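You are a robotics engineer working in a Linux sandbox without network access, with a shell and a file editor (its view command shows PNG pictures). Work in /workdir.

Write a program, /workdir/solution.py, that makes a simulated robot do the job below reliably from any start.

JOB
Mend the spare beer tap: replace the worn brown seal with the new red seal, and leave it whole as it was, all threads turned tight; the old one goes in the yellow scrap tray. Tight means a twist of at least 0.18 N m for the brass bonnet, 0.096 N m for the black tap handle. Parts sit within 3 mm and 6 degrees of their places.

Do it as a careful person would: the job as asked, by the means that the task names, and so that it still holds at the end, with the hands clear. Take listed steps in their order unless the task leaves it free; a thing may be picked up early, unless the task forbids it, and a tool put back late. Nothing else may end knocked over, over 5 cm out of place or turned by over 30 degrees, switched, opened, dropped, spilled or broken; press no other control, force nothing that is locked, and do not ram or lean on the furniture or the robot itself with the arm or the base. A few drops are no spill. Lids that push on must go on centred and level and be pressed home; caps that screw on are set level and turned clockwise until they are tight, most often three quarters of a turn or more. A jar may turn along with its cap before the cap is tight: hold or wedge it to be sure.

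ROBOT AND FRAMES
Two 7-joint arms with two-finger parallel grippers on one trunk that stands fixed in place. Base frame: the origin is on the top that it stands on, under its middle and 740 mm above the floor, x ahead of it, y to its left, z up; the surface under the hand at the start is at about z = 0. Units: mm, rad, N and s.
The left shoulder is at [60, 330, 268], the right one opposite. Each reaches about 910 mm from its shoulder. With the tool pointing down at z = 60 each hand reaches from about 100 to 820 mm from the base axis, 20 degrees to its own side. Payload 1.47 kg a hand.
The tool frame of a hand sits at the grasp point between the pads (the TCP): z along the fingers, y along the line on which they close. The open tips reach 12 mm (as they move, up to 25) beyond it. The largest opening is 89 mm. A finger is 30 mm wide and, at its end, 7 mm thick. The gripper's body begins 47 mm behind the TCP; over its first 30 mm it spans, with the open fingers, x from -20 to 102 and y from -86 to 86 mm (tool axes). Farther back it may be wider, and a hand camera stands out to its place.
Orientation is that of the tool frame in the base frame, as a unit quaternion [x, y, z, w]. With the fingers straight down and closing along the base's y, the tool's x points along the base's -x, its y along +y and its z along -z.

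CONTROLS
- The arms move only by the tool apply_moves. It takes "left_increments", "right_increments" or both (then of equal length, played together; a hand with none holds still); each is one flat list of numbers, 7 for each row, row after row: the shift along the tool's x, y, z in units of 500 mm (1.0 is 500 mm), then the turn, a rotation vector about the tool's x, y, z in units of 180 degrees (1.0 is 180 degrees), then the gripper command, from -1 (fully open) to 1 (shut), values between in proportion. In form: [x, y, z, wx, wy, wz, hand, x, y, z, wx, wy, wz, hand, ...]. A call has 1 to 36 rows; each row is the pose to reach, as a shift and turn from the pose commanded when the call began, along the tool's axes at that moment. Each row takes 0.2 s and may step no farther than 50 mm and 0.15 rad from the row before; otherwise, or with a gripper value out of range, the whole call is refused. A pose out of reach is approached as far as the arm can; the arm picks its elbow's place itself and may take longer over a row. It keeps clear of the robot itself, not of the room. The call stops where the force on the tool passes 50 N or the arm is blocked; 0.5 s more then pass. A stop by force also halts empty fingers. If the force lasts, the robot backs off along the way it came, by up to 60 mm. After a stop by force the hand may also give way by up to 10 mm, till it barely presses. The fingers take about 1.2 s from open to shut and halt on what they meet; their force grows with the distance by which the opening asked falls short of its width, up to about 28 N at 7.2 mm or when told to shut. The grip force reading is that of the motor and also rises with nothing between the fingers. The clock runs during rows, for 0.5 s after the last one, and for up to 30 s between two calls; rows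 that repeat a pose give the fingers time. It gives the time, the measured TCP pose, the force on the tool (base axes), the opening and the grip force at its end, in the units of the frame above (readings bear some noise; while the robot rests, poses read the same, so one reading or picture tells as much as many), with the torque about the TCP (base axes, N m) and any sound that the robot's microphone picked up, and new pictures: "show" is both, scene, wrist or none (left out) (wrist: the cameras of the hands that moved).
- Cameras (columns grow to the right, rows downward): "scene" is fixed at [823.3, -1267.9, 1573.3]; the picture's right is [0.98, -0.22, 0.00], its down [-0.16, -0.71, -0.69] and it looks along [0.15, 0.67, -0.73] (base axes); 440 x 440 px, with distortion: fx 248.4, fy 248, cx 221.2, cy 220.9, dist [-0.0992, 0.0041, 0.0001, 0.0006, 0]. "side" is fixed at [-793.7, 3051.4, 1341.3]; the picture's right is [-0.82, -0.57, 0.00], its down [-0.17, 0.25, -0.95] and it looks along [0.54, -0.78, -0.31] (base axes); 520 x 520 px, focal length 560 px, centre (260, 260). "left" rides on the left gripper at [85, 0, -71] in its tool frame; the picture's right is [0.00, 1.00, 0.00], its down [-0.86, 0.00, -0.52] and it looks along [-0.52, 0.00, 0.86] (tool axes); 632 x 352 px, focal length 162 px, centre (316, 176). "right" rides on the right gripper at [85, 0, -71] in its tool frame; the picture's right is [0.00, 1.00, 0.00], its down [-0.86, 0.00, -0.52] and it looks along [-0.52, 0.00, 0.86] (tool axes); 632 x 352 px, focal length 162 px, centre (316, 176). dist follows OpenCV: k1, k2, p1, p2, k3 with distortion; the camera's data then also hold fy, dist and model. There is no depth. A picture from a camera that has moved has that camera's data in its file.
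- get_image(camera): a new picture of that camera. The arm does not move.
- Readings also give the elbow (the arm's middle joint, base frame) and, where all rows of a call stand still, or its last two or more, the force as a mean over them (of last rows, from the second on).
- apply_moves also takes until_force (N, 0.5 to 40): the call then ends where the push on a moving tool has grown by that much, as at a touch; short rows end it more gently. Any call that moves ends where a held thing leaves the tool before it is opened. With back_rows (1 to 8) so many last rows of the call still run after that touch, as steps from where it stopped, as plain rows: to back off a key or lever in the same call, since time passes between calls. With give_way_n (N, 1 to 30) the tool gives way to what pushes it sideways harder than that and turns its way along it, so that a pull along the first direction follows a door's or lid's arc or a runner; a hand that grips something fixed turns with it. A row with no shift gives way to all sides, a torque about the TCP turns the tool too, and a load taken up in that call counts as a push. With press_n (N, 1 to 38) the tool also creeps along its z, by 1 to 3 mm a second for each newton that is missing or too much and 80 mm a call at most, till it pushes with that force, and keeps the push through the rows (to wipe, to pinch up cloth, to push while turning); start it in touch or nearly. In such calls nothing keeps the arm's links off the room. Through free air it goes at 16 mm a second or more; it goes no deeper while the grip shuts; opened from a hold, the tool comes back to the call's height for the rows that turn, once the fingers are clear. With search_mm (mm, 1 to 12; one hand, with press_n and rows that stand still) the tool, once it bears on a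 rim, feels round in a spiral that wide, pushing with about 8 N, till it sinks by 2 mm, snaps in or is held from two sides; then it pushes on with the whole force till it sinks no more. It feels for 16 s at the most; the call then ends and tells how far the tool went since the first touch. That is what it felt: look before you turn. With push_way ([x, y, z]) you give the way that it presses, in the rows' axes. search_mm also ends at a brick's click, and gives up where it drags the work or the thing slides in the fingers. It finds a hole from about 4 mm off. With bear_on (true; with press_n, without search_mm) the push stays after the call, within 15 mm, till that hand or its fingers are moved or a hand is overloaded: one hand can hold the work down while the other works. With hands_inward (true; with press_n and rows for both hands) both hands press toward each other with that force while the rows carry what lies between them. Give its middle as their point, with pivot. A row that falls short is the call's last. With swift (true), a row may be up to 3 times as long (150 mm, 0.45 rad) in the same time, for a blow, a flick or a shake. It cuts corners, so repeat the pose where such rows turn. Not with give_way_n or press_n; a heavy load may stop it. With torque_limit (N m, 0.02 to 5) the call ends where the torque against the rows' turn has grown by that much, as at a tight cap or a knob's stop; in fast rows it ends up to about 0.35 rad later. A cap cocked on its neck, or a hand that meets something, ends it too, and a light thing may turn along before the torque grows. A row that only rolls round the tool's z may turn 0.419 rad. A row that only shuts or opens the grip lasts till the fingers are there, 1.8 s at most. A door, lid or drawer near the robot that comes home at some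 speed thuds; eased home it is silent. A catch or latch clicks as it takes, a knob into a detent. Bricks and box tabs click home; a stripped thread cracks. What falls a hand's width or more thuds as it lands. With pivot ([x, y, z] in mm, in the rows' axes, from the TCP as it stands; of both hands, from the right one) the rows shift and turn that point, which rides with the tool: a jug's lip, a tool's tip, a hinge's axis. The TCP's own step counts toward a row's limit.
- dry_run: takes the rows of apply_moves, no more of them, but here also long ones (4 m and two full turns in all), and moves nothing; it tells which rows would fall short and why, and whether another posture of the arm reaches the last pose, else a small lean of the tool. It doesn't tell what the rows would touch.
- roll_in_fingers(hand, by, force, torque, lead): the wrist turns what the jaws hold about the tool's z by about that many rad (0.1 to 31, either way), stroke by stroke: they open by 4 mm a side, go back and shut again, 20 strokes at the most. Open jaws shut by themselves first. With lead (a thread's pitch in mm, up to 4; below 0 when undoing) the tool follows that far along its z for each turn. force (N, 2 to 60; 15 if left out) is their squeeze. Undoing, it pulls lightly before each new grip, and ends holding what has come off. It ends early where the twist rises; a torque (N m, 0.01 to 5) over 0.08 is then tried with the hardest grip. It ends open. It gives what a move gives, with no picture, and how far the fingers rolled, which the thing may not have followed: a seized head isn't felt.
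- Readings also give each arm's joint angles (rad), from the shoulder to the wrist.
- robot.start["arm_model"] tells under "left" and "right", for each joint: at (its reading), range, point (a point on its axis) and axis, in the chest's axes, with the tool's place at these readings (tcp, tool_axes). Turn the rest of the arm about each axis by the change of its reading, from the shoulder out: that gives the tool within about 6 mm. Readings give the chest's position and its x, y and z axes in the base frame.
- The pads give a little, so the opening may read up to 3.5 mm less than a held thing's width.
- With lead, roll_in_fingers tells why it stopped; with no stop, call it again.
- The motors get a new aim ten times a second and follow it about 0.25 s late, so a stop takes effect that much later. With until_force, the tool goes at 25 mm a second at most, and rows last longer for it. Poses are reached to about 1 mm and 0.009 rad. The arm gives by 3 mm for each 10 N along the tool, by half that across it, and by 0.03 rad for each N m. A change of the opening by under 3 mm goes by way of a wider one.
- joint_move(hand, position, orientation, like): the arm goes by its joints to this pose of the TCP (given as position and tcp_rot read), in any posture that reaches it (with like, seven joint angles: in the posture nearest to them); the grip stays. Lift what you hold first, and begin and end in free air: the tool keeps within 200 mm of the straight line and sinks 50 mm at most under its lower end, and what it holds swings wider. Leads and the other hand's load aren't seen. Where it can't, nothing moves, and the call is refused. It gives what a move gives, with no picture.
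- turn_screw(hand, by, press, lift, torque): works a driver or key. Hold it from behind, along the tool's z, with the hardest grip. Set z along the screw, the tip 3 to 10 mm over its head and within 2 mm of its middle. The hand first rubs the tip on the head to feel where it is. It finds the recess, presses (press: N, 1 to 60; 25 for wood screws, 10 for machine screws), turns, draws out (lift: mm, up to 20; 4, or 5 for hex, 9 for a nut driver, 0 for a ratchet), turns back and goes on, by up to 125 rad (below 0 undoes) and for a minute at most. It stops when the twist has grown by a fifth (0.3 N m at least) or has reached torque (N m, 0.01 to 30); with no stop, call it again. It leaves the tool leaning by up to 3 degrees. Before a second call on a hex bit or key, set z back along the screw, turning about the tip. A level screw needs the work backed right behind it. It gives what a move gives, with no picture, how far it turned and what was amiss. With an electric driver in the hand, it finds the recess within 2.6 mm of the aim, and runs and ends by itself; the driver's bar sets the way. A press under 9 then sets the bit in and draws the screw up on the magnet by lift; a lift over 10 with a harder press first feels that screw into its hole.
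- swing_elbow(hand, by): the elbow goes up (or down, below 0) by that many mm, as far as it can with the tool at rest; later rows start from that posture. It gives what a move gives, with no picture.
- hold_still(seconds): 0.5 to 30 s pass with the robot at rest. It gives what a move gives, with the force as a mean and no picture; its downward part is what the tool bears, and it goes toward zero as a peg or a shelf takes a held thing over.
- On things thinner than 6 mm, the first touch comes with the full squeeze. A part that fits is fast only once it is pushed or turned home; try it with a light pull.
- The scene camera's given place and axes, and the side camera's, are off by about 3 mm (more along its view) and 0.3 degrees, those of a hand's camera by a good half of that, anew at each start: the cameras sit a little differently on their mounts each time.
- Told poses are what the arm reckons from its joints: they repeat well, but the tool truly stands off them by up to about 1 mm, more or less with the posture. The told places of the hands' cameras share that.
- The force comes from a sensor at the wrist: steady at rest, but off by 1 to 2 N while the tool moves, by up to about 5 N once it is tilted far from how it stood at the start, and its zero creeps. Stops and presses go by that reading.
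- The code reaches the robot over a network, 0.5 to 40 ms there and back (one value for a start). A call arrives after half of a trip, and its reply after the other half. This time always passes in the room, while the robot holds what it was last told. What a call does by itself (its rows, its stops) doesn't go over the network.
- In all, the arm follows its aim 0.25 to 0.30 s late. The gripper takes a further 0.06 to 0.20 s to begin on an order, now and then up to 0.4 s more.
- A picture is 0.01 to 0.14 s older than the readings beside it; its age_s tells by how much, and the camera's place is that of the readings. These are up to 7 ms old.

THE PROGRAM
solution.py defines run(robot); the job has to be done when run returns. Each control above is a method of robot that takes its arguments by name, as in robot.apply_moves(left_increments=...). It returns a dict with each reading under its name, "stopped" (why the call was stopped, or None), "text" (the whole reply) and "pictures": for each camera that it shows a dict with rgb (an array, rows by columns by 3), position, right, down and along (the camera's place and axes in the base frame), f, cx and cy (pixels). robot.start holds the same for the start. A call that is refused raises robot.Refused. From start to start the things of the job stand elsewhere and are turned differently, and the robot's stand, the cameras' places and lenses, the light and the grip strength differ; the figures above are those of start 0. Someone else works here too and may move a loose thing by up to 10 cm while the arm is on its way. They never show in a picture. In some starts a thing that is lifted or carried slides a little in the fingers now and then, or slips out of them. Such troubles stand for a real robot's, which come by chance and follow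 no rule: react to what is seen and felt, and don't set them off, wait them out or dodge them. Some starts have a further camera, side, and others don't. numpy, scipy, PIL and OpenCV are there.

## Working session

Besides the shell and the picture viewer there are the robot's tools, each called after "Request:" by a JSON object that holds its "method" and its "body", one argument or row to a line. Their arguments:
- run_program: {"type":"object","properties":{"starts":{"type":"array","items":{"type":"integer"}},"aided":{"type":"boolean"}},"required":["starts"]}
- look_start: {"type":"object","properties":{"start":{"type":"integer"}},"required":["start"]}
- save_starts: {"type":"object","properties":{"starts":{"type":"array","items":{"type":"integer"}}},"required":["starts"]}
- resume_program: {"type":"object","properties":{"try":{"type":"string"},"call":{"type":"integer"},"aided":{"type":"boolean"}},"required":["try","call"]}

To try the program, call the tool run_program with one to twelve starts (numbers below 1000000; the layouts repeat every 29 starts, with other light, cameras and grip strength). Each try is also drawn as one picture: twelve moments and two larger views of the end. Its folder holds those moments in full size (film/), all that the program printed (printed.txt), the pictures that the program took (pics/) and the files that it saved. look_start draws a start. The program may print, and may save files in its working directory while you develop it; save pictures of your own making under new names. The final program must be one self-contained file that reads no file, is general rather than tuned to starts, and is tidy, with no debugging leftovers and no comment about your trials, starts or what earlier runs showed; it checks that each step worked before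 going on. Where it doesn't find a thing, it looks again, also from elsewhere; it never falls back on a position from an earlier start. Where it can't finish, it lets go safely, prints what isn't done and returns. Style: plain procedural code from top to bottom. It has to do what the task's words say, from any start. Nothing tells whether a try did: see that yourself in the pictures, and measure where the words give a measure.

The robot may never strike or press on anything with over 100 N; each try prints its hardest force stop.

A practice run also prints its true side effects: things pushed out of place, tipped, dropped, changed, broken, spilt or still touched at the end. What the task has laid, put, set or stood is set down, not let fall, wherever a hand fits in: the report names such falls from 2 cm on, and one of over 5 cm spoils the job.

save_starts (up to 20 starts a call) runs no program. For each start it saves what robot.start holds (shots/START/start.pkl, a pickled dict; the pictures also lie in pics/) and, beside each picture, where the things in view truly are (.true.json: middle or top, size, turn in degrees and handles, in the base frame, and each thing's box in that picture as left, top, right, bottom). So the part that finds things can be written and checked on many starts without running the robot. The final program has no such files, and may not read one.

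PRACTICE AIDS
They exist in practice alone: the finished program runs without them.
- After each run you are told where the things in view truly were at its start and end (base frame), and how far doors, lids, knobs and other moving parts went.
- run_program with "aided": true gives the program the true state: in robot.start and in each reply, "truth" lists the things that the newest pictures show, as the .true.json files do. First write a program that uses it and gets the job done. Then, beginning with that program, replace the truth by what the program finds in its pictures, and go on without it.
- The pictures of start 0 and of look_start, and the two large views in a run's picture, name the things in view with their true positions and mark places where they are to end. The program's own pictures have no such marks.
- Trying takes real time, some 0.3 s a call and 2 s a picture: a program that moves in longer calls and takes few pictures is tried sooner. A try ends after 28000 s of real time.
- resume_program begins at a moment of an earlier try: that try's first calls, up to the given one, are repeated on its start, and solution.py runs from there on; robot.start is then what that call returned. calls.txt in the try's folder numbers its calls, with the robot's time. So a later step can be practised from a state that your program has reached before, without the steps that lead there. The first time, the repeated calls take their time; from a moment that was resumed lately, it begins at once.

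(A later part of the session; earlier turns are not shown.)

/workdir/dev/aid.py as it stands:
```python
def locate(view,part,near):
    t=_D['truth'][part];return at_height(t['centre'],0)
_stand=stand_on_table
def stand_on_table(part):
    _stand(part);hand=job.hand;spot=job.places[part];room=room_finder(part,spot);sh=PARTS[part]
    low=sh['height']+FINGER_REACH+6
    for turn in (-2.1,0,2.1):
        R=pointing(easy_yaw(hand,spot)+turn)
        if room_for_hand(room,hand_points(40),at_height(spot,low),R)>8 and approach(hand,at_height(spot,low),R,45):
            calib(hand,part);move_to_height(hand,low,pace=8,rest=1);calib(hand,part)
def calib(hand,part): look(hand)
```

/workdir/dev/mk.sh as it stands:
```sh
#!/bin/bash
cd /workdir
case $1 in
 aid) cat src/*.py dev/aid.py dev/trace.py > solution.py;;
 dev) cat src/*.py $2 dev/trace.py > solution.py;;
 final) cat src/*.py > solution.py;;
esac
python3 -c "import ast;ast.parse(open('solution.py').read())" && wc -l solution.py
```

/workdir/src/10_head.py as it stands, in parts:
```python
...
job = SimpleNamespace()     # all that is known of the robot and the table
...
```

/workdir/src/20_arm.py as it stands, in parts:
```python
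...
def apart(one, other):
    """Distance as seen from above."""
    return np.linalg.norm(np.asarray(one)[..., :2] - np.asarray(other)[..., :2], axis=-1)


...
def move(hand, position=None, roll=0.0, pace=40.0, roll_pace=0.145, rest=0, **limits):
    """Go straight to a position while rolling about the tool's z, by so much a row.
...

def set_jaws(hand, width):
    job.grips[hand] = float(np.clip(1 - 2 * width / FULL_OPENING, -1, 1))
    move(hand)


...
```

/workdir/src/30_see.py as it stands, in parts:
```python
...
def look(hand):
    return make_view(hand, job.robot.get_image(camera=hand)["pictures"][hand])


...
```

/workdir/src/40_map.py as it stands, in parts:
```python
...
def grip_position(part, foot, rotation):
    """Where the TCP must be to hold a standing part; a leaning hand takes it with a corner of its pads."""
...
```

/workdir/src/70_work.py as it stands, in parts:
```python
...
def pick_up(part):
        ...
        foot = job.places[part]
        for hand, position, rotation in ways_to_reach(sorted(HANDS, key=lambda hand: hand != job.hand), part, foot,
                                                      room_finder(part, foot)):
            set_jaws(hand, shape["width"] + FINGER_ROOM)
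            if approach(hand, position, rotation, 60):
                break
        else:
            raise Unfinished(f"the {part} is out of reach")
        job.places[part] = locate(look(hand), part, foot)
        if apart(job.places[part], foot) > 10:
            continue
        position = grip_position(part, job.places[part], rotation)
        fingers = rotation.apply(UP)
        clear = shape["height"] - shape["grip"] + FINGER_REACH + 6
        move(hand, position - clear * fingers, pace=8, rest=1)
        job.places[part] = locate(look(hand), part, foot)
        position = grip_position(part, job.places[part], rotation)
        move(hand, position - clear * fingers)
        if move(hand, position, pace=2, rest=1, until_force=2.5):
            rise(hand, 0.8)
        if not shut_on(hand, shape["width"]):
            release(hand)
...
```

```bash
cd /workdir; cut -c1-175 runs/012_start0/trace.txt | sed -n '205,400p' | grep -v "DRY\|withdraw\|swing_to" | sed 's/stand_on_table\///;s/set_jaws//' 
```

```text
207 360.4 r worn seal:lay_in_tray/set_down/approach [187.1, -86.3, 130.1] e -0.2 -117.6 F [0.3, 0.0, -0.1] Mz 0.0 op 22.4 27.8  
208 364.6 r worn seal:lay_in_tray/set_down/approach [186.6, -85.3, 47.3] e -0.2 -117.5 F [0.3, -0.3, -0.1] Mz 0.0 op 22.4 28.1  
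209 368.3 r worn seal:lay_in_tray/set_down [186.7, -85.8, 31.0] e -0.2 -117.5 F [0.4, 0.2, 0.3] Mz 0.0 op 22.4 28.3 TOUCH 
210 369.4 r worn seal:set_down/release/ [186.6, -85.8, 30.9] e -0.2 -117.5 F [0.3, -0.1, -0.1] Mz 0.0 op 35.4 0.2  
211 371.0 r worn seal:lay_in_tray/set_down [186.6, -86.2, 80.9] e 0.0 -117.5 F [0.4, 0.1, 0.0] Mz -0.01 op 35.4 0.0  
212 PIC r worn seal:lay_in_tray/set_down/look true [187.0, -86.0, 8.0] yaw -25.0 tilt 0 in tool [ 0.4  0.3 72.9]
213 371.9 r new seal:pick_up/ [186.6, -86.0, 80.7] e -0.2 -117.5 F [0.4, 0.0, -0.1] Mz -0.01 op 35.4 0.0  
217 377.7 r new seal:pick_up/approach [410.5, 73.9, 129.8] e -0.1 -131.0 F [0.2, 0.0, -0.2] Mz -0.01 op 35.4 0.0  
218 380.3 r new seal:pick_up/approach [411.1, 73.6, 86.8] e -0.1 -131.0 F [0.2, 0.0, 0.2] Mz 0.0 op 35.4 0.0  
219 PIC r new seal:pick_up/look true [410.0, 71.0, 4.0] yaw 17.0 tilt 0 in tool [-2.5  0.9 82.8]
220 382.3 r new seal:pick_up [409.6, 70.9, 39.4] e -0.1 -131.0 F [0.3, 0.0, -0.1] Mz 0.0 op 35.4 0.1  
221 PIC r new seal:pick_up/look true [427.0, 133.0, 4.0] yaw 29.0 tilt 0 in tool [ 58.4 -27.5  35.3]
222 383.3 r new seal:pick_up [427.2, 132.6, 39.6] e -0.2 -131.0 F [0.5, 0.2, -0.2] Mz -0.01 op 35.4 0.1  
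223 385.4 r new seal:pick_up [427.1, 133.1, 26.8] e -0.1 -131.0 F [0.3, -0.2, -0.3] Mz 0.0 op 35.4 0.1  
224 386.8 r new seal:pick_up/shut_on/ [427.0, 133.1, 26.8] e -0.1 -131.0 F [0.4, -0.3, -0.4] Mz 0.0 op 20.7 27.9  
225 388.2 r new seal:pick_up [426.9, 133.5, 56.9] e -0.1 -131.0 F [0.1, -0.1, -0.2] Mz -0.01 op 20.7 28.0  
226 PIC r new seal:pick_up/look true [427.0, 133.0, 35.0] yaw 28.0 tilt 1 in tool [-0.3  0.4 21.9]
229 393.3 r new seal:put_on/go_over_tap [329.7, -110.5, 290.8] e -0.1 179.1 F [0.2, 0.0, -0.2] Mz 0.0 op 20.7 27.6  
230 394.9 r new seal:put_on/go_over_tap [329.8, -110.5, 198.7] e -0.1 179.3 F [0.3, -0.3, -0.1] Mz -0.01 op 20.7 27.7  
231 PIC r new seal:put_on/look true [330.0, -110.0, 176.0] yaw -22.0 tilt 1 in tool [ 0.2 -0.5 22.7]
232 396.5 r new seal:put_on [330.0, -110.2, 178.9] e -0.1 179.3 F [0.4, -0.1, -0.2] Mz 0.0 op 20.7 27.8  
233 397.3 r new seal:put_on/lower_onto_stem [330.1, -110.2, 179.2] e -0.1 179.3 F [0.2, 0.0, -0.2] Mz 0.0 op 20.7 27.7  
234 404.4 r new seal:put_on/lower_onto_stem [329.8, -109.8, 134.8] e -0.1 179.3 F [0.3, 0.2, 0.3] Mz 0.0 op 20.7 27.9 TOUCH 
235 405.5 r new seal:put_on/release/ [329.8, -109.8, 134.7] e -0.1 179.3 F [0.5, 0.1, -0.3] Mz 0.0 op 34.0 0.0  
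236 406.9 r new seal:put_on [330.3, -110.6, 179.6] e -0.0 179.3 F [0.2, -0.1, -0.2] Mz -0.01 op 34.0 0.0  
237 PIC r new seal:put_on/look true [330.0, -110.0, 112.0] yaw -22.0 tilt 0 in tool [-0.3 -0.5 67.6]
238 408.5 r washer:pick_up/ [330.1, -110.4, 179.6] e -0.1 178.9 F [0.3, 0.3, -0.2] Mz -0.01 op 35.4 0.0  
242 413.2 r washer:pick_up/approach [490.1, 9.8, 131.4] e -0.1 -141.7 F [0.6, 0.0, -0.2] Mz -0.01 op 35.4 0.1  
243 415.8 r washer:pick_up/approach [490.0, 10.1, 86.5] e -0.1 -141.7 F [0.2, 0.1, 0.2] Mz 0.0 op 35.4 0.1  
244 PIC r washer:pick_up/look true [491.0, 10.0, 4.0] yaw -51.0 tilt 0 in tool [ 0.9  0.8 82.5]
245 417.8 r washer:pick_up [491.7, 10.1, 39.2] e 0.0 -141.7 F [0.3, 0.0, -0.1] Mz -0.01 op 35.4 0.1  
246 PIC r washer:pick_up/look true [491.0, 10.0, 4.0] yaw -51.0 tilt 0 in tool [-0.6 -0.4 35.2]
247 418.6 r washer:pick_up [491.6, 10.1, 39.3] e 0.0 -141.7 F [0.5, 0.0, -0.1] Mz -0.01 op 35.4 0.0  
248 420.7 r washer:pick_up [491.0, 10.2, 26.9] e 0.0 -141.7 F [0.1, -0.1, 0.0] Mz 0.0 op 35.4 0.0  
249 422.1 r washer:pick_up/shut_on/ [491.0, 10.2, 26.9] e 0.0 -141.7 F [0.3, -0.1, 0.1] Mz 0.0 op 22.4 27.5  
250 423.4 r washer:pick_up [490.7, 10.6, 57.1] e 0.0 -141.7 F [0.1, -0.2, -0.1] Mz 0.0 op 22.4 28.1  
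251 PIC r washer:pick_up/look true [491.0, 10.0, 34.0] yaw -51.0 tilt 0 in tool [-0.1  0.7 23.1]
254 428.5 r washer:put_on/go_over_tap [330.0, -110.5, 290.0] e -0.2 179.3 F [0.1, -0.1, -0.2] Mz 0.0 op 22.4 27.6  
255 430.1 r washer:put_on/go_over_tap [329.8, -110.8, 199.1] e -0.2 179.2 F [0.3, -0.1, 0.1] Mz 0.0 op 22.4 28.3  
256 PIC r washer:put_on/look true [330.0, -111.0, 176.0] yaw -90.0 tilt 0 in tool [ 0.3  0.2 23.1]
257 431.7 r washer:put_on [330.1, -109.9, 179.1] e -0.2 179.2 F [0.4, 0.0, 0.1] Mz -0.01 op 22.4 27.7  
258 432.5 r washer:put_on/lower_onto_stem [330.0, -110.1, 178.9] e -0.2 179.2 F [0.4, 0.1, -0.2] Mz 0.0 op 22.4 27.5  
259 438.3 r washer:put_on/lower_onto_stem [329.9, -110.0, 143.1] e -0.2 179.2 F [0.3, 0.0, 0.4] Mz 0.0 op 22.4 28.0 TOUCH 
260 439.5 r washer:put_on/release/ [329.9, -110.0, 143.0] e -0.2 179.2 F [0.4, -0.1, 0.1] Mz 0.0 op 35.4 0.2  
261 440.8 r washer:put_on [329.6, -110.2, 188.6] e -0.2 179.2 F [0.2, -0.2, 0.0] Mz 0.0 op 35.4 0.0  
262 PIC r washer:put_on/look true [330.0, -110.0, 120.0] yaw -90.0 tilt 0 in tool [ 0.7 -0.2 68.6]
263 441.9 r bonnet:pick_up/ [329.6, -110.1, 188.4] e -0.2 179.2 F [0.5, -0.2, -0.1] Mz 0.0 op 46.2 0.1  
267 446.5 r bonnet:pick_up/approach [329.5, 10.0, 129.9] e -0.0 -128.6 F [0.5, -0.1, -0.4] Mz 0.0 op 46.2 0.1  
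268 448.9 r bonnet:pick_up/approach [330.0, 10.1, 90.5] e 0.1 -128.6 F [0.3, -0.2, -0.1] Mz -0.01 op 46.2 0.0  
269 PIC r bonnet:pick_up/look true [330.0, 10.0, 14.0] yaw -160.0 tilt 0 in tool [-0.1 -0.1 76.5]
270 450.7 r bonnet:pick_up [330.2, 10.0, 58.5] e 0.1 -128.6 F [0.3, -0.2, -0.2] Mz 0.0 op 46.2 0.0  
271 PIC r bonnet:pick_up/look true [330.0, 10.0, 14.0] yaw -160.0 tilt 0 in tool [-0.2 -0.3 44.5]
272 451.5 r bonnet:pick_up [330.1, 10.0, 58.5] e 0.1 -128.6 F [0.3, -0.1, 0.0] Mz -0.01 op 46.2 0.1  
273 455.1 r bonnet:pick_up [330.3, 10.0, 30.5] e 0.1 -128.6 F [0.3, -0.1, -0.1] Mz 0.0 op 46.2 0.1  
274 456.4 r bonnet:pick_up/shut_on/ [330.2, 10.0, 30.6] e 0.1 -128.6 F [0.1, -0.3, 0.3] Mz 0.01 op 33.7 27.5  
275 457.8 r bonnet:pick_up [330.4, 10.1, 60.2] e 0.1 -128.6 F [0.3, -0.2, -1.0] Mz -0.01 op 33.7 28.3  
276 PIC r bonnet:pick_up/look true [331.0, 10.0, 43.0] yaw -160.0 tilt 0 in tool [ 0.3  0.5 17.2]
279 463.6 r bonnet:put_on/go_over_tap [329.7, -109.9, 290.5] e -0.1 1.4 F [0.1, 0.0, -0.9] Mz -0.01 op 33.7 27.7  
280 465.1 r bonnet:put_on/go_over_tap [330.1, -110.0, 202.3] e -0.1 1.4 F [0.4, 0.0, -1.3] Mz 0.0 op 33.7 27.6  
281 PIC r bonnet:put_on/look true [330.0, -110.0, 185.0] yaw -30.0 tilt 0 in tool [ 0.1  0.  17.3]
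282 466.7 r bonnet:put_on [330.3, -109.8, 181.9] e 0.0 1.4 F [-0.1, -0.1, -0.8] Mz -0.01 op 33.7 28.1  
283 467.5 r bonnet:put_on/lower_onto_stem [330.0, -109.7, 182.4] e -0.1 1.4 F [0.3, 0.1, -0.8] Mz 0.0 op 33.7 27.9  
284 474.7 r bonnet:put_on/lower_onto_stem [329.9, -110.2, 135.9] e 0.0 1.4 F [0.3, -0.4, 0.2] Mz -0.01 op 33.7 27.6 TOUCH 
285 475.4 r bonnet:put_on/screw_on [329.9, -110.2, 135.9] e 0.0 1.4 F [-0.8, -1.1, 2.6] Mz -0.01 op 33.7 27.8  
286 483.0 r bonnet:put_on/screw_on [329.9, -110.1, 134.7] e 0.0 76.5 F [-1.0, -0.5, 3.2] Mz 0.03 op 33.7 27.8  
287 483.8 r bonnet:put_on/screw_on [329.9, -110.1, 134.8] e 0.0 76.5 F [0.2, 0.2, 0.4] Mz -0.03 op 33.7 27.6  
288 484.9 r bonnet:put_on/screw_on/comes_away [329.8, -110.1, 134.8] e 0.0 76.6 F [3.3, 2.6, -7.1] Mz -0.03 op 33.7 28.2  
289 485.7 r bonnet:put_on/screw_on/comes_away [329.9, -110.1, 134.8] e 0.0 76.6 F [0.1, 0.1, -0.3] Mz -0.03 op 33.7 27.6  
290 486.6 r bonnet:screw_on/release/ [329.9, -110.1, 134.7] e 0.0 76.6 F [0.1, 0.0, 0.1] Mz 0.0 op 46.9 0.0  
291 487.4 r bonnet:put_on/screw_on [329.9, -110.1, 134.7] e 0.0 76.6 F [0.0, -0.2, -0.1] Mz 0.0 op 46.9 0.1  
292 490.6 r bonnet:put_on/screw_on/grip_anew [329.9, -109.7, 135.0] e -0.1 1.7 F [0.3, 0.1, 0.0] Mz -0.01 op 46.9 0.0  
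293 491.7 r bonnet:grip_anew/shut_on/ [329.7, -110.2, 135.0] e -0.1 1.7 F [0.0, -0.2, 0.1] Mz 0.0 op 32.3 27.8  
294 499.3 r bonnet:put_on/screw_on [329.8, -110.3, 133.6] e -0.1 76.9 F [1.4, 1.0, 0.0] Mz 0.02 op 32.3 27.9  
295 500.5 r bonnet:screw_on/release/ [329.8, -110.3, 133.6] e -0.1 76.8 F [0.3, 0.0, -0.2] Mz 0.0 op 45.9 0.0  
296 501.2 r bonnet:put_on/screw_on [329.8, -110.3, 133.6] e -0.1 76.8 F [0.3, 0.0, -0.1] Mz 0.0 op 45.9 0.1  
297 504.4 r bonnet:put_on/screw_on/grip_anew [329.8, -110.0, 133.3] e 0.0 1.9 F [0.3, 0.1, -0.2] Mz 0.0 op 45.9 0.0  
298 505.6 r bonnet:grip_anew/shut_on/ [329.9, -110.1, 133.3] e 0.0 1.9 F [0.2, -0.4, 0.2] Mz -0.01 op 33.7 28.7  
299 513.1 r bonnet:put_on/screw_on [329.8, -110.0, 132.1] e -0.0 76.6 F [0.7, 0.3, -0.1] Mz -0.03 op 33.7 28.3  
300 514.3 r bonnet:screw_on/release/ [329.7, -110.0, 132.1] e 0.1 76.6 F [0.4, 0.2, 0.0] Mz 0.0 op 46.9 0.1  
301 515.1 r bonnet:put_on/screw_on [329.8, -110.0, 132.1] e 0.1 76.6 F [0.5, 0.2, 0.1] Mz 0.0 op 46.9 0.0  
302 518.2 r bonnet:put_on/screw_on/grip_anew [330.1, -110.2, 132.6] e -0.1 1.9 F [0.5, 0.2, 0.1] Mz 0.0 op 46.9 0.1  
303 519.6 r bonnet:grip_anew/shut_on/ [330.2, -110.0, 132.6] e -0.1 1.8 F [0.3, -1.1, 0.6] Mz 0.02 op 32.6 27.6  
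304 526.0 r bonnet:put_on/screw_on [329.5, -109.8, 131.8] e -0.1 133.0 F [0.3, -0.2, 0.1] Mz -0.14 op 32.3 27.6 TORQUE 
305 527.2 r bonnet:screw_on/release/ [329.5, -109.8, 131.7] e -0.1 133.0 F [0.5, 0.0, 0.0] Mz 0.0 op 45.9 0.1  
307 529.7 r bonnet:screw_on/lower_round/ [329.4, -110.3, 289.9] e -0.1 133.0 F [0.3, -0.2, 0.2] Mz 0.0 op 45.9 0.0  
309 533.9 r bonnet:screw_on/lower_round/go_over_tap [330.0, -110.1, 178.4] e -0.1 -140.8 F [0.4, -0.2, 0.1] Mz 0.0 op 45.9 0.0  
310 PIC r bonnet:screw_on/lower_round/look true [330.0, -110.0, 114.0] yaw -33.0 tilt 0 in tool [ 0.2 -0.2 64.4]
311 537.1 r bonnet:put_on/screw_on/lower_round [329.6, -109.8, 131.1] e -0.1 -140.8 F [0.3, -0.1, 0.1] Mz 0.0 op 45.9 0.1  
312 538.4 r bonnet:tighten/shut_on/ [329.7, -109.9, 131.1] e -0.2 -140.8 F [0.9, -1.0, 0.4] Mz -0.04 op 32.6 28.0  
313 542.0 r bonnet:put_on/screw_on/tighten [329.8, -109.9, 131.1] e -0.1 -149.1 F [0.8, -0.1, 0.1] Mz -0.2 op 32.3 28.3 TORQUE 
314 543.0 r bonnet:put_on/screw_on/tighten [329.8, -109.9, 131.1] e -0.1 -151.0 F [1.1, -0.9, 0.2] Mz 0.43 op 32.3 27.8  
315 PIC r bonnet:screw_on/tighten/look true [330.0, -110.0, 114.0] yaw -45.0 tilt 0 in tool [ 0.2  0.2 17.1]
316 544.2 r bonnet:tighten/release/ [329.8, -109.9, 131.0] e -0.1 -151.8 F [0.3, -0.1, -0.1] Mz 0.0 op 44.9 0.1  
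317 545.0 r bonnet:put_on/screw_on/tighten [329.8, -109.9, 131.0] e -0.1 -151.8 F [0.3, -0.1, 0.0] Mz 0.0 op 44.9 0.0  
318 546.1 r bonnet:tighten/shut_on/ [329.8, -109.9, 131.1] e -0.1 -151.8 F [0.1, -0.5, 0.8] Mz 0.07 op 32.6 27.6  
319 547.1 r bonnet:put_on/screw_on/tighten [329.9, -109.9, 131.1] e -0.2 -152.7 F [0.0, 0.4, 0.2] Mz -0.32 op 32.3 27.7 TORQUE 
320 548.1 r bonnet:put_on/screw_on/tighten [329.9, -109.8, 131.1] e -0.2 -153.7 F [1.0, -0.5, 0.1] Mz 0.62 op 32.6 27.7  
321 PIC r bonnet:screw_on/tighten/look true [330.0, -110.0, 114.0] yaw -47.0 tilt 0 in tool [ 0.1  0.2 17.1]
322 549.3 r bonnet:tighten/release/ [330.0, -110.0, 130.9] e -0.1 -155.0 F [0.5, 0.1, 0.2] Mz 0.0 op 45.9 0.0  
323 550.7 r bonnet:put_on [329.5, -110.0, 176.5] e -0.1 -155.0 F [0.5, 0.1, 0.2] Mz 0.0 op 45.9 0.2  
324 PIC r bonnet:put_on/look true [330.0, -110.0, 114.0] yaw -47.0 tilt 0 in tool [ 0.6  0.1 62.5]
325 551.7 r handle:pick_up/ [329.6, -109.9, 176.4] e -0.1 -155.0 F [0.5, -0.1, 0.3] Mz -0.01 op 39.4 0.1  
329 556.9 r handle:pick_up/approach [231.1, 88.9, 163.2] e -0.1 -112.2 F [0.3, 0.1, 0.1] Mz 0.0 op 39.4 0.1  
330 559.4 r handle:pick_up/approach [229.8, 89.7, 138.1] e 0.0 -112.2 F [0.4, 0.1, 0.1] Mz 0.0 op 39.4 0.0  
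331 PIC r handle:pick_up/look true [230.0, 90.0, 48.0] yaw -143.0 tilt 0 in tool [ 0.3 -0.2 90.1]
332 560.6 r handle:pick_up [229.9, 89.8, 127.4] e 0.0 -112.2 F [0.6, 0.2, 0.4] Mz 0.0 op 39.4 0.0  
333 PIC r handle:pick_up/look true [230.0, 90.0, 48.0] yaw -143.0 tilt 0 in tool [ 0.2 -0.2 79.4]
334 561.4 r handle:pick_up [230.0, 89.8, 127.5] e 0.0 -112.2 F [0.5, 0.2, 0.1] Mz 0.0 op 39.4 0.1  
335 567.2 r handle:pick_up [229.7, 90.0, 77.9] e 0.0 -112.2 F [0.3, 0.3, 0.1] Mz 0.0 op 39.4 0.2  
336 568.3 r handle:pick_up/shut_on/ [229.7, 90.1, 78.0] e 0.0 -112.2 F [0.2, 0.2, 0.8] Mz 0.0 op 26.9 27.8  
337 569.7 r handle:pick_up [229.7, 90.2, 107.9] e 0.0 -112.2 F [0.4, 0.3, -0.7] Mz 0.0 op 26.9 27.9  
338 PIC r handle:pick_up/look true [230.0, 91.0, 78.0] yaw -143.0 tilt 0 in tool [ 0.8 -0.1 29.9]
341 575.6 r handle:put_on/go_over_tap [330.1, -110.3, 290.1] e 0.0 1.7 F [0.2, 0.2, -0.8] Mz 0.0 op 26.9 28.3  
342 576.7 r handle:put_on/go_over_tap [329.8, -110.6, 250.2] e 0.0 1.5 F [0.3, 0.1, -0.6] Mz 0.0 op 26.9 28.1  
343 PIC r handle:put_on/look true [330.0, -111.0, 220.0] yaw -29.0 tilt 0 in tool [-0.2 -0.4 30.2]
344 578.3 r handle:put_on [330.3, -110.5, 229.9] e 0.0 1.5 F [0.1, 0.1, -0.7] Mz 0.0 op 26.9 27.9  
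345 579.1 r handle:put_on/lower_onto_stem [330.2, -110.3, 230.1] e 0.0 1.5 F [0.1, 0.3, -0.9] Mz 0.0 op 26.9 27.9  
346 581.4 r handle:put_on/lower_onto_stem [330.2, -110.1, 220.0] e 0.0 1.5 F [0.3, 0.1, 0.3] Mz 0.0 op 26.9 27.4 TOUCH 
347 582.2 r handle:put_on/screw_on [330.2, -110.0, 220.0] e 0.1 1.5 F [-0.4, -0.4, 2.6] Mz 0.0 op 26.9 28.0  
348 590.1 r handle:put_on/screw_on [330.2, -109.6, 219.1] e 0.2 76.5 F [-0.6, -0.6, 3.5] Mz 0.02 op 26.9 27.7  
349 590.9 r handle:put_on/screw_on [330.1, -109.6, 219.1] e 0.2 76.5 F [0.3, 0.1, 0.9] Mz -0.02 op 26.9 28.1  
350 592.1 r handle:put_on/screw_on/comes_away [330.1, -109.7, 219.1] e 0.0 76.6 F [3.0, 2.1, -5.8] Mz -0.02 op 26.9 27.7  
351 592.8 r handle:put_on/screw_on/comes_away [330.1, -109.6, 219.1] e 0.2 76.6 F [0.4, 0.1, -0.1] Mz -0.02 op 26.9 27.3  
352 594.0 r handle:screw_on/release/ [330.2, -109.6, 219.1] e 0.2 76.6 F [0.5, 0.2, 0.0] Mz 0.0 op 40.5 0.0  
353 594.8 r handle:put_on/screw_on [330.2, -109.6, 219.1] e 0.2 76.6 F [0.5, 0.1, 0.1] Mz 0.0 op 40.5 0.2  
354 597.9 r handle:put_on/screw_on/grip_anew [330.5, -110.0, 218.8] e 0.1 1.7 F [0.5, 0.0, 0.1] Mz 0.0 op 40.5 0.0  
355 599.3 r handle:grip_anew/shut_on/ [330.4, -109.9, 218.9] e 0.1 1.6 F [0.5, -0.1, 0.3] Mz 0.01 op 26.5 28.1  
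356 606.9 r handle:put_on/screw_on [329.8, -109.6, 217.8] e 0.1 76.5 F [0.5, 0.1, 0.0] Mz 0.01 op 26.5 27.9  
357 608.0 r handle:screw_on/release/ [329.8, -109.6, 217.8] e 0.1 76.5 F [0.4, 0.2, 0.0] Mz 0.0 op 39.1 0.1  
358 608.8 r handle:put_on/screw_on [329.8, -109.6, 217.8] e 0.1 76.5 F [0.5, 0.1, 0.1] Mz 0.0 op 39.1 0.1  
359 612.0 r handle:put_on/screw_on/grip_anew [330.1, -110.1, 217.6] e -0.1 1.9 F [0.1, 0.2, 0.2] Mz 0.01 op 39.1 0.0  
360 613.3 r handle:grip_anew/shut_on/ [329.9, -110.1, 217.7] e -0.1 1.9 F [0.6, 0.6, 0.0] Mz -0.02 op 26.9 27.6  
361 621.7 r handle:put_on/screw_on [329.9, -109.8, 216.5] e -0.1 76.6 F [0.5, 0.3, -0.1] Mz 0.0 op 26.9 28.1  
362 622.8 r handle:screw_on/release/ [329.9, -109.8, 216.5] e -0.1 76.6 F [0.3, 0.4, 0.1] Mz 0.01 op 40.5 0.1  
363 623.6 r handle:put_on/screw_on [329.9, -109.8, 216.5] e -0.1 76.6 F [0.5, 0.4, 0.1] Mz 0.01 op 40.5 0.1  
364 626.8 r handle:put_on/screw_on/grip_anew [330.0, -109.9, 216.7] e -0.1 2.1 F [0.2, 0.4, 0.1] Mz 0.0 op 40.5 0.1  
365 628.1 r handle:grip_anew/shut_on/ [330.1, -110.1, 216.8] e -0.1 1.5 F [0.2, -0.5, 0.3] Mz 0.0 op 26.9 27.7  
366 634.5 r handle:put_on/screw_on [329.7, -109.9, 216.0] e -0.2 149.9 F [0.2, 0.2, 0.2] Mz -0.11 op 26.9 28.2 TORQUE 
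367 635.7 r handle:screw_on/release/ [329.7, -109.9, 216.0] e -0.2 149.9 F [0.2, 0.3, 0.0] Mz 0.0 op 40.5 0.1  
369 637.6 r handle:screw_on/lower_round/ [329.5, -109.9, 290.1] e -0.2 149.9 F [0.4, 0.2, -0.2] Mz 0.0 op 40.5 0.0  
371 640.6 r handle:screw_on/lower_round/go_over_tap [329.9, -109.8, 284.1] e -0.2 -140.8 F [0.2, 0.4, 0.0] Mz 0.01 op 40.5 0.1  
372 PIC r handle:screw_on/lower_round/look true [330.0, -110.0, 186.0] yaw -16.0 tilt 0 in tool [ 0.3 -0.1 98.1]
373 644.8 r handle:put_on/screw_on/lower_round [329.7, -110.0, 216.1] e -0.2 -140.8 F [0.2, 0.3, 0.0] Mz 0.01 op 40.5 0.0  
374 646.2 r handle:tighten/shut_on/ [329.7, -110.0, 216.2] e -0.2 -140.8 F [0.4, 0.2, 0.4] Mz 0.01 op 26.9 27.5  
375 650.7 r handle:put_on/screw_on/tighten [329.7, -110.1, 216.1] e -0.1 -155.5 F [0.0, 0.8, 0.2] Mz -0.16 op 26.9 28.0 TORQUE 
376 651.7 r handle:put_on/screw_on/tighten [329.7, -110.0, 216.1] e -0.1 -157.6 F [0.6, 0.0, -0.1] Mz 0.46 op 26.9 28.1  
377 PIC r handle:screw_on/tighten/look true [330.0, -110.0, 186.0] yaw -30.0 tilt 0 in tool [ 0.3  0.1 30.1]
378 652.9 r handle:tighten/release/ [329.7, -110.0, 216.1] e -0.1 -158.1 F [0.3, 0.4, 0.0] Mz 0.0 op 40.5 0.1  
379 653.6 r handle:put_on/screw_on/tighten [329.7, -110.0, 216.1] e -0.1 -158.1 F [0.3, 0.3, -0.1] Mz 0.0 op 40.5 0.1  
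380 655.0 r handle:tighten/shut_on/ [329.7, -110.0, 216.1] e -0.1 -158.1 F [0.4, 0.3, -0.2] Mz 0.01 op 26.9 28.5  
381 655.9 r handle:put_on/screw_on/tighten [329.7, -110.0, 216.1] e -0.2 -158.6 F [0.3, 0.5, 0.2] Mz -0.14 op 26.9 28.0 TORQUE 
382 656.9 r handle:put_on/screw_on/tighten [329.7, -110.0, 216.1] e -0.2 -160.2 F [0.8, 0.0, 0.1] Mz 0.38 op 26.9 28.4  
383 PIC r handle:screw_on/tighten/look true [330.0, -110.0, 186.0] yaw -30.0 tilt 0 in tool [ 0.4  0.1 30.1]
384 658.0 r handle:tighten/release/ [329.7, -110.0, 216.1] e -0.2 -161.2 F [0.2, 0.5, -0.1] Mz 0.0 op 40.5 0.1  
385 659.4 r handle:put_on [329.9, -110.1, 261.5] e -0.2 -161.2 F [0.3, 0.2, -0.2] Mz 0.0 op 40.5 0.1  
386 PIC r handle:put_on/look true [330.0, -110.0, 186.0] yaw -30.0 tilt 0 in tool [ 0.4 -0.  75.5]
cpu 3
```

```bash
cd /workdir && python3 - <<'E'
s=open('src/70_work.py').read()
s=s.replace("""        job.places[part] = locate(look(hand), part, foot)
        position = grip_position(part, job.places[part], rotation)
        move(hand, position - clear * fingers)
""","""        job.places[part] = locate(look(hand), part, foot)
        if apart(job.places[part], foot) > 10:
            continue
        position = grip_position(part, job.places[part], rotation)
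        move(hand, position - clear * fingers)
""")
open('src/70_work.py','w').write(s)
E
dev/mk.sh aid; grep "PIC\|shut_on" runs/012_start1/trace.txt | grep "seal\|washer" | cut -c1-170 | grep -v calib
```

```text
1008 solution.py
170 PIC r washer:take_off/lower_round/look true [330.0, -110.0, 120.0] yaw -90.0 tilt 0 in tool [-0.8 -0.6 53.7]
172 304.5 r washer:take_off/shut_on/set_jaws [330.4, -110.5, 142.6] e -0.1 180.0 F [-0.1, 0.5, -0.2] Mz 0.0 op 22.3 28.2  
174 PIC r washer:take_off/look true [330.0, -110.0, 164.0] yaw -90.0 tilt 0 in tool [-0.4 -0.7 22.1]
183 PIC r washer:stand_on_table/set_down/look true [390.0, -250.0, 4.0] yaw -166.0 tilt 0 in tool [-0.4  0.5 72.1]
197 PIC r worn seal:take_off/lower_round/look true [330.0, -110.0, 112.0] yaw -90.0 tilt 0 in tool [-0.1 -1.  53.9]
199 347.0 r worn seal:take_off/shut_on/set_jaws [330.6, -110.3, 134.1] e -0.1 180.0 F [0.0, 0.5, 0.1] Mz 0.0 op 22.3 27.5  
201 PIC r worn seal:take_off/look true [329.0, -110.0, 164.0] yaw -90.0 tilt 0 in tool [-1.  -0.5 22.1]
204 PIC r worn seal:fresh_views/look_round/look true [479.0, 38.0, 289.0] yaw 180.0 tilt 0 in tool [-1.3  1.  21.5]
212 PIC r worn seal:lay_in_tray/set_down/look true [478.0, 44.0, 8.0] yaw -48.0 tilt 0 in tool [-0.2 -1.1 72. ]
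219 PIC r new seal:pick_up/look true [328.0, 114.0, 4.0] yaw 89.0 tilt 0 in tool [-2.7 -0.8 83.1]
221 PIC r new seal:pick_up/look true [328.0, 114.0, 4.0] yaw 89.0 tilt 0 in tool [ 0.4 -0.1 35.5]
224 387.4 r new seal:pick_up/shut_on/set_jaws [328.3, 114.2, 27.2] e -0.1 -121.3 F [0.2, 1.1, 0.4] Mz 0.01 op 21.1 27.5  
226 PIC r new seal:pick_up/look true [327.0, 113.0, 34.0] yaw 86.0 tilt 1 in tool [-1.4 -0.6 23. ]
231 PIC r new seal:put_on/look true [329.0, -110.0, 176.0] yaw 27.0 tilt 1 in tool [-1.4 -0.7 23. ]
237 PIC r new seal:put_on/look true [329.0, -110.0, 112.0] yaw 27.0 tilt 0 in tool [-1.4 -0.2 68.1]
244 PIC r washer:pick_up/look true [390.0, -250.0, 4.0] yaw -166.0 tilt 0 in tool [-0.3  0.1 82.7]
246 PIC r washer:pick_up/look true [390.0, -250.0, 4.0] yaw -166.0 tilt 0 in tool [ 0.3 -0.2 35.1]
249 421.9 r washer:pick_up/shut_on/set_jaws [390.2, -249.8, 27.2] e -0.1 103.5 F [-0.3, 0.6, 0.0] Mz 0.01 op 22.3 28.3  
251 PIC r washer:pick_up/look true [390.0, -250.0, 34.0] yaw -166.0 tilt 0 in tool [ 0.4 -0.1 23.4]
256 PIC r washer:put_on/look true [330.0, -110.0, 176.0] yaw -90.0 tilt 0 in tool [-0.1 -0.5 22.7]
262 PIC r washer:put_on/look true [330.0, -110.0, 120.0] yaw -90.0 tilt 0 in tool [-1.  -0.8 68.6]
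```

Request:
{"method": "run_program", "body": {
  "starts": [2,3,4,5,6,7,8,9,10,11,12,13],
  "aided": true
}}

```text
start 2: the program ran to its end; ended at 652 s after 379 calls; force stops 0; side effects: none; picture: runs/013_start2/film.png
truly, at the start (base frame, mm): new red seal middle [394.0, 39.0, 4.0], turned 112.0 degrees; brass bonnet middle [280.0, -60.0, 114.0], turned -90.0 degrees; black tap handle middle [280.0, -60.0, 186.0], turned -90.0 degrees; scrap tray top [223.0, 78.0, 4.0], turned -56.0 degrees; beer tap leaflet middle [530.0, -272.0, 133.0], turned -90.0 degrees
truly, at the end (base frame, mm): brass bonnet middle [280.0, -60.0, 114.0], turned -52.0 degrees; black tap handle middle [280.0, -60.0, 186.0], turned -30.0 degrees; scrap tray top [223.0, 78.0, 4.0], turned -56.0 degrees; yellow scrap tray middle [223.0, 78.0, 13.0], turned -56.0 degrees; peg board middle [210.0, -235.0, 10.0], turned -90.0 degrees; clear globe middle [180.0, -660.0, 46.0], turned -90.0 degrees; beer tap leaflet middle [530.0, -272.0, 133.0], turned -90.0 degrees; peanut vendor leaflet middle [409.0, -750.0, 133.0], turned -90.0 degrees; brass salt holder middle [180.0, 245.0, 18.0], turned -90.0 degrees; red vendor lid middle [180.0, -835.0, 16.0], turned -90.0 degrees; silver top ring middle [-10.0, -660.0, 6.0], turned -90.0 degrees

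start 3: the program ran to its end; ended at 672 s after 395 calls; force stops 0; side effects: none; picture: runs/013_start3/film.png
truly, at the start (base frame, mm): new red seal middle [247.0, 132.0, 4.0], turned 33.0 degrees; brass bonnet middle [330.0, 40.0, 114.0], turned -90.0 degrees; black tap handle middle [330.0, 40.0, 186.0], turned -90.0 degrees; scrap tray top [396.0, 200.0, 4.0], turned 104.0 degrees; beer tap leaflet middle [594.0, -175.0, 133.0], turned -86.0 degrees; yellow scrap tray middle [396.0, 200.0, 13.0], turned 104.0 degrees
truly, at the end (base frame, mm): new red seal middle [330.0, 40.0, 112.0], turned -21.0 degrees; brass bonnet middle [330.0, 40.0, 114.0], turned -44.0 degrees; black tap handle middle [330.0, 40.0, 186.0], turned -31.0 degrees; worn brown seal middle [399.0, 199.0, 8.0], turned -34.0 degrees; scrap tray top [396.0, 200.0, 4.0], turned 104.0 degrees; yellow scrap tray middle [396.0, 200.0, 13.0], turned 104.0 degrees; peg board middle [260.0, -135.0, 10.0], turned -90.0 degrees; blue salt shaker middle [230.0, 755.0, 32.0], turned -90.0 degrees; beer tap leaflet middle [594.0, -175.0, 133.0], turned -86.0 degrees; brass salt holder middle [230.0, 345.0, 18.0], turned -90.0 degrees; short brass stem middle [230.0, 485.0, 17.0], turned -90.0 degrees; egg stand foot middle [350.0, 620.0, 65.0], turned -90.0 degrees; long black stem middle [230.0, 420.0, 23.0], turned -90.0 degrees

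start 4: the program ran to its end; ended at 679 s after 390 calls; force stops 0; side effects: none; picture: runs/013_start4/film.png
truly, at the start (base frame, mm): new red seal middle [278.0, 55.0, 4.0], turned -3.0 degrees; brass bonnet middle [280.0, -10.0, 114.0], turned -90.0 degrees; black tap handle middle [280.0, -10.0, 186.0], turned -90.0 degrees; scrap tray top [166.0, 11.0, 4.0], turned -169.0 degrees; beer tap leaflet middle [507.0, -175.0, 133.0], turned -84.0 degrees
truly, at the end (base frame, mm): brass bonnet middle [280.0, -10.0, 114.0], turned 78.0 degrees; black tap handle middle [280.0, -10.0, 186.0], turned -30.0 degrees; worn brown seal middle [168.0, 9.0, 8.0], turned 51.0 degrees; scrap tray top [166.0, 11.0, 4.0], turned -169.0 degrees; yellow scrap tray middle [166.0, 11.0, 13.0], turned -169.0 degrees; peg board middle [210.0, -185.0, 10.0], turned -90.0 degrees; beer tap leaflet middle [507.0, -175.0, 133.0], turned -84.0 degrees; clear globe middle [180.0, -610.0, 46.0], turned -90.0 degrees; peanut vendor leaflet middle [409.0, -700.0, 133.0], turned -90.0 degrees; red vendor lid middle [180.0, -785.0, 16.0], turned -90.0 degrees; brass salt holder middle [180.0, 295.0, 18.0], turned -90.0 degrees; silver top ring middle [-10.0, -610.0, 6.0], turned -90.0 degrees

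start 5: the program ran to its end; ended at 662 s after 390 calls; force stops 0; side effects: none; picture: runs/013_start5/film.png
truly, at the start (base frame, mm): new red seal middle [391.0, 47.0, 4.0], turned -45.0 degrees; brass bonnet middle [330.0, -60.0, 114.0], turned -90.0 degrees; black tap handle middle [330.0, -60.0, 186.0], turned -90.0 degrees; scrap tray top [497.0, 93.0, 4.0], turned -87.0 degrees
truly, at the end (base frame, mm): brass bonnet middle [330.0, -60.0, 114.0], turned -45.0 degrees; black tap handle middle [330.0, -60.0, 186.0], turned -31.0 degrees; worn brown seal middle [498.0, 94.0, 8.0], turned -118.0 degrees; scrap tray top [497.0, 93.0, 4.0], turned -87.0 degrees; peg board middle [260.0, -235.0, 10.0], turned -90.0 degrees; clear globe middle [230.0, -660.0, 46.0], turned -90.0 degrees; yellow scrap tray middle [497.0, 93.0, 13.0], turned -87.0 degrees; beer tap leaflet middle [605.0, -231.0, 133.0], turned -92.0 degrees; silver top ring middle [40.0, -660.0, 6.0], turned -90.0 degrees; brass salt holder middle [230.0, 245.0, 18.0], turned -90.0 degrees; red vendor lid middle [230.0, -835.0, 16.0], turned -90.0 degrees; peanut vendor leaflet middle [459.0, -750.0, 133.0], turned -90.0 degrees

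start 6: the program ran to its end; ended at 730 s after 445 calls; force stops 0; side effects: none; picture: runs/013_start6/film.png
truly, at the start (base frame, mm): new red seal middle [358.0, 237.0, 4.0], turned -6.0 degrees; brass bonnet middle [330.0, 90.0, 114.0], turned -90.0 degrees; black tap handle middle [330.0, 90.0, 186.0], turned -90.0 degrees; scrap tray top [207.0, 93.0, 4.0], turned -92.0 degrees
truly, at the end (base frame, mm): brass bonnet middle [330.0, 90.0, 114.0], turned 18.0 degrees; black tap handle middle [330.0, 90.0, 186.0], turned -30.0 degrees; worn brown seal middle [211.0, 93.0, 8.0], turned 136.0 degrees; scrap tray top [207.0, 93.0, 4.0], turned -92.0 degrees; yellow scrap tray middle [207.0, 93.0, 13.0], turned -92.0 degrees; beer tap leaflet middle [531.0, -95.0, 133.0], turned -100.0 degrees; peg board middle [260.0, -85.0, 10.0], turned -90.0 degrees; clear globe middle [230.0, -510.0, 46.0], turned -90.0 degrees; red vendor lid middle [230.0, -685.0, 16.0], turned -90.0 degrees; black gasket middle [40.0, -685.0, 4.0], turned -90.0 degrees; brass salt holder middle [230.0, 395.0, 18.0], turned -90.0 degrees; peanut vendor leaflet middle [459.0, -600.0, 133.0], turned -90.0 degrees; silver top ring middle [40.0, -510.0, 6.0], turned -90.0 degrees

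start 7: the program ran to its end; ended at 651 s after 381 calls; force stops 0; side effects: none; picture: runs/013_start7/film.png
truly, at the start (base frame, mm): new red seal middle [290.0, 88.0, 4.0], turned -5.0 degrees; brass bonnet middle [330.0, 40.0, 114.0], turned -90.0 degrees; black tap handle middle [330.0, 40.0, 186.0], turned -90.0 degrees; scrap tray top [444.0, 181.0, 4.0], turned 111.0 degrees; beer tap leaflet middle [593.0, -134.0, 133.0], turned -88.0 degrees
truly, at the end (base frame, mm): new red seal middle [330.0, 40.0, 112.0], turned -124.0 degrees; brass bonnet middle [330.0, 40.0, 114.0], turned -43.0 degrees; black tap handle middle [330.0, 40.0, 186.0], turned -30.0 degrees; worn brown seal middle [448.0, 182.0, 8.0], turned -38.0 degrees; scrap tray top [444.0, 181.0, 4.0], turned 111.0 degrees; yellow scrap tray middle [444.0, 181.0, 13.0], turned 111.0 degrees; peg board middle [260.0, -135.0, 10.0], turned -90.0 degrees; beer tap leaflet middle [593.0, -134.0, 133.0], turned -88.0 degrees; blue salt shaker middle [230.0, 755.0, 32.0], turned -90.0 degrees; brass salt holder middle [230.0, 345.0, 18.0], turned -90.0 degrees; short brass stem middle [230.0, 485.0, 17.0], turned -90.0 degrees; egg stand foot middle [350.0, 620.0, 65.0], turned -90.0 degrees; long black stem middle [230.0, 420.0, 23.0], turned -90.0 degrees

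start 8: the program ran to its end; ended at 385 s after 220 calls; force stops 0; side effects: tap seal worn is still touched; picture: runs/013_start8/film.png
truly, at the start (base frame, mm): new red seal middle [180.0, 133.0, 4.0], turned -93.0 degrees; brass bonnet middle [280.0, 90.0, 114.0], turned -90.0 degrees; black tap handle middle [280.0, 90.0, 186.0], turned -90.0 degrees; scrap tray top [376.0, 277.0, 4.0], turned 138.0 degrees; beer tap leaflet middle [546.0, -81.0, 133.0], turned -89.0 degrees; peg board middle [210.0, -85.0, 10.0], turned -90.0 degrees; egg carrier middle [330.0, 460.0, 9.0], turned -90.0 degrees; egg stand leaflet middle [569.0, 670.0, 133.0], turned -90.0 degrees; long black stem middle [180.0, 470.0, 23.0], turned -90.0 degrees
truly, at the end (base frame, mm): new red seal middle [180.0, 133.0, 4.0], turned -93.0 degrees; white lever washer middle [301.0, -210.0, 4.0], turned -87.0 degrees; brass bonnet middle [260.0, 230.0, 14.0], turned -164.0 degrees; black tap handle middle [340.0, -50.0, 48.0], turned -144.0 degrees; worn brown seal middle [280.0, 90.0, 290.0], turned 81.0 degrees; scrap tray top [376.0, 277.0, 4.0], turned 138.0 degrees; peg board middle [210.0, -85.0, 10.0], turned -90.0 degrees; yellow scrap tray middle [376.0, 277.0, 13.0], turned 138.0 degrees; beer tap leaflet middle [546.0, -81.0, 133.0], turned -89.0 degrees; short brass stem middle [180.0, 535.0, 17.0], turned -90.0 degrees; blue salt shaker middle [180.0, 805.0, 32.0], turned -90.0 degrees; egg stand foot middle [300.0, 670.0, 65.0], turned -90.0 degrees; long black stem middle [180.0, 470.0, 23.0], turned -90.0 degrees; brass salt holder middle [180.0, 395.0, 18.0], turned -90.0 degrees
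Not finished: the scrap tray is out of reach.

start 9: the program ran to its end; ended at 655 s after 379 calls; force stops 0; side effects: none; picture: runs/013_start9/film.png
truly, at the start (base frame, mm): new red seal middle [173.0, -23.0, 4.0], turned -145.0 degrees; brass bonnet middle [280.0, -10.0, 114.0], turned -90.0 degrees; black tap handle middle [280.0, -10.0, 186.0], turned -90.0 degrees; scrap tray top [260.0, 135.0, 4.0], turned 59.0 degrees; beer tap leaflet middle [529.0, -201.0, 133.0], turned -92.0 degrees
truly, at the end (base frame, mm): brass bonnet middle [280.0, -10.0, 114.0], turned -49.0 degrees; black tap handle middle [280.0, -10.0, 186.0], turned -30.0 degrees; worn brown seal middle [262.0, 138.0, 8.0], turned -131.0 degrees; scrap tray top [260.0, 135.0, 4.0], turned 59.0 degrees; yellow scrap tray middle [260.0, 135.0, 13.0], turned 59.0 degrees; peg board middle [210.0, -185.0, 10.0], turned -90.0 degrees; clear globe middle [180.0, -610.0, 46.0], turned -90.0 degrees; beer tap leaflet middle [529.0, -201.0, 133.0], turned -92.0 degrees; peanut vendor leaflet middle [409.0, -700.0, 133.0], turned -90.0 degrees; red vendor lid middle [180.0, -785.0, 16.0], turned -90.0 degrees; brass salt holder middle [180.0, 295.0, 18.0], turned -90.0 degrees; silver top ring middle [-10.0, -610.0, 6.0], turned -90.0 degrees

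start 10: the program ran to its end; ended at 409 s after 237 calls; force stops 0; side effects: none; picture: runs/013_start10/film.png
truly, at the start (base frame, mm): new red seal middle [320.0, -10.0, 4.0], turned 10.0 degrees; brass bonnet middle [330.0, 40.0, 114.0], turned -90.0 degrees; black tap handle middle [330.0, 40.0, 186.0], turned -90.0 degrees; scrap tray top [307.0, 124.0, 4.0], turned -141.0 degrees; beer tap leaflet middle [543.0, -197.0, 133.0], turned -101.0 degrees; peg board middle [260.0, -135.0, 10.0], turned -90.0 degrees
truly, at the end (base frame, mm): new red seal middle [320.0, -10.0, 4.0], turned 10.0 degrees; white lever washer middle [390.0, 220.0, 4.0], turned -32.0 degrees; brass bonnet middle [230.0, 200.0, 14.0], turned -138.0 degrees; black tap handle middle [511.0, 141.0, 48.0], turned 179.0 degrees; worn brown seal middle [312.0, 125.0, 8.0], turned -31.0 degrees; scrap tray top [308.0, 124.0, 4.0], turned -141.0 degrees; yellow scrap tray middle [308.0, 124.0, 13.0], turned -141.0 degrees; brass salt holder middle [230.0, 345.0, 18.0], turned -90.0 degrees; blue salt shaker middle [230.0, 755.0, 32.0], turned -90.0 degrees; peg board middle [260.0, -135.0, 10.0], turned -90.0 degrees; long black stem middle [230.0, 420.0, 23.0], turned -90.0 degrees; short brass stem middle [230.0, 485.0, 17.0], turned -90.0 degrees; egg carrier middle [380.0, 410.0, 9.0], turned -90.0 degrees; egg stand foot middle [350.0, 620.0, 65.0], turned -90.0 degrees
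Not finished: the new seal is out of reach.

start 11: the program ran to its end; ended at 387 s after 234 calls; force stops 0; side effects: tap seal worn is still touched; picture: runs/013_start11/film.png
truly, at the start (base frame, mm): new red seal middle [354.0, 165.0, 4.0], turned -168.0 degrees; brass bonnet middle [330.0, 40.0, 114.0], turned -90.0 degrees; black tap handle middle [330.0, 40.0, 186.0], turned -90.0 degrees; scrap tray top [490.0, 163.0, 4.0], turned -124.0 degrees; brass salt holder middle [230.0, 345.0, 18.0], turned -90.0 degrees
truly, at the end (base frame, mm): new red seal middle [354.0, 165.0, 4.0], turned -168.0 degrees; white lever washer middle [310.0, 260.0, 4.0], turned -23.0 degrees; brass bonnet middle [230.0, 160.0, 14.0], turned -154.0 degrees; black tap handle middle [390.0, -100.0, 48.0], turned -177.0 degrees; worn brown seal middle [330.0, 40.0, 288.0], turned 95.0 degrees; scrap tray top [490.0, 163.0, 4.0], turned -124.0 degrees; peg board middle [260.0, -135.0, 10.0], turned -90.0 degrees; yellow scrap tray middle [490.0, 163.0, 13.0], turned -124.0 degrees; blue salt shaker middle [230.0, 755.0, 32.0], turned -90.0 degrees; beer tap leaflet middle [595.0, -159.0, 133.0], turned -96.0 degrees; short brass stem middle [230.0, 485.0, 17.0], turned -90.0 degrees; egg stand foot middle [350.0, 620.0, 65.0], turned -90.0 degrees; brass salt holder middle [230.0, 345.0, 18.0], turned -90.0 degrees; long black stem middle [230.0, 420.0, 23.0], turned -90.0 degrees
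Not finished: the scrap tray is out of reach.

start 12: the program ran to its end; ended at 698 s after 419 calls; force stops 0; side effects: none; picture: runs/013_start12/film.png
truly, at the start (base frame, mm): new red seal middle [214.0, -336.0, 4.0], turned -26.0 degrees; brass bonnet middle [330.0, -410.0, 114.0], turned -90.0 degrees; black tap handle middle [330.0, -410.0, 186.0], turned -90.0 degrees; scrap tray top [408.0, -230.0, 4.0], turned -175.0 degrees; beer tap leaflet middle [569.0, -650.0, 133.0], turned -96.0 degrees; peg board middle [260.0, -585.0, 10.0], turned -90.0 degrees; long black stem middle [230.0, -30.0, 23.0], turned -90.0 degrees
truly, at the end (base frame, mm): new red seal middle [330.0, -410.0, 112.0], turned -22.0 degrees; brass bonnet middle [330.0, -410.0, 114.0], turned -44.0 degrees; black tap handle middle [330.0, -410.0, 186.0], turned -30.0 degrees; worn brown seal middle [411.0, -233.0, 8.0], turned -76.0 degrees; scrap tray top [408.0, -230.0, 4.0], turned -175.0 degrees; peg board middle [260.0, -585.0, 10.0], turned -90.0 degrees; yellow scrap tray middle [408.0, -230.0, 13.0], turned -175.0 degrees; beer tap leaflet middle [569.0, -650.0, 133.0], turned -96.0 degrees; brass salt holder middle [230.0, -105.0, 18.0], turned -90.0 degrees

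start 13: the program ran to its end; ended at 653 s after 382 calls; force stops 0; side effects: none; picture: runs/013_start13/film.png
truly, at the start (base frame, mm): new red seal middle [194.0, -4.0, 4.0], turned -131.0 degrees; brass bonnet middle [330.0, -60.0, 114.0], turned -90.0 degrees; black tap handle middle [330.0, -60.0, 186.0], turned -90.0 degrees; scrap tray top [328.0, 92.0, 4.0], turned 147.0 degrees; beer tap leaflet middle [561.0, -226.0, 133.0], turned -93.0 degrees; yellow scrap tray middle [328.0, 92.0, 13.0], turned 147.0 degrees; peg board middle [260.0, -235.0, 10.0], turned -90.0 degrees; brass salt holder middle [230.0, 245.0, 18.0], turned -90.0 degrees
truly, at the end (base frame, mm): brass bonnet middle [330.0, -60.0, 114.0], turned -42.0 degrees; black tap handle middle [330.0, -60.0, 186.0], turned -30.0 degrees; worn brown seal middle [328.0, 92.0, 8.0], turned -131.0 degrees; scrap tray top [328.0, 92.0, 4.0], turned 147.0 degrees; yellow scrap tray middle [328.0, 92.0, 13.0], turned 147.0 degrees; peg board middle [260.0, -235.0, 10.0], turned -90.0 degrees; beer tap leaflet middle [561.0, -226.0, 133.0], turned -93.0 degrees; clear globe middle [230.0, -660.0, 46.0], turned -90.0 degrees; silver top ring middle [40.0, -660.0, 6.0], turned -90.0 degrees; brass salt holder middle [230.0, 245.0, 18.0], turned -90.0 degrees; red vendor lid middle [230.0, -835.0, 16.0], turned -90.0 degrees; peanut vendor leaflet middle [459.0, -750.0, 133.0], turned -90.0 degrees
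```

```bash
cd /workdir; tail -n 3 runs/013*/printed.txt; df -h /workdir | tail -1
```

```text
==> runs/013_start10/printed.txt <==
Not finished: the new seal is out of reach.

==> runs/013_start11/printed.txt <==
Not finished: the scrap tray is out of reach.

==> runs/013_start12/printed.txt <==

==> runs/013_start13/printed.txt <==

==> runs/013_start2/printed.txt <==

==> runs/013_start3/printed.txt <==

==> runs/013_start4/printed.txt <==

==> runs/013_start5/printed.txt <==

==> runs/013_start6/printed.txt <==

==> runs/013_start7/printed.txt <==

==> runs/013_start8/printed.txt <==
Not finished: the scrap tray is out of reach.

==> runs/013_start9/printed.txt <==
/dev/vda        252G  2.2G   79G   3% /
```

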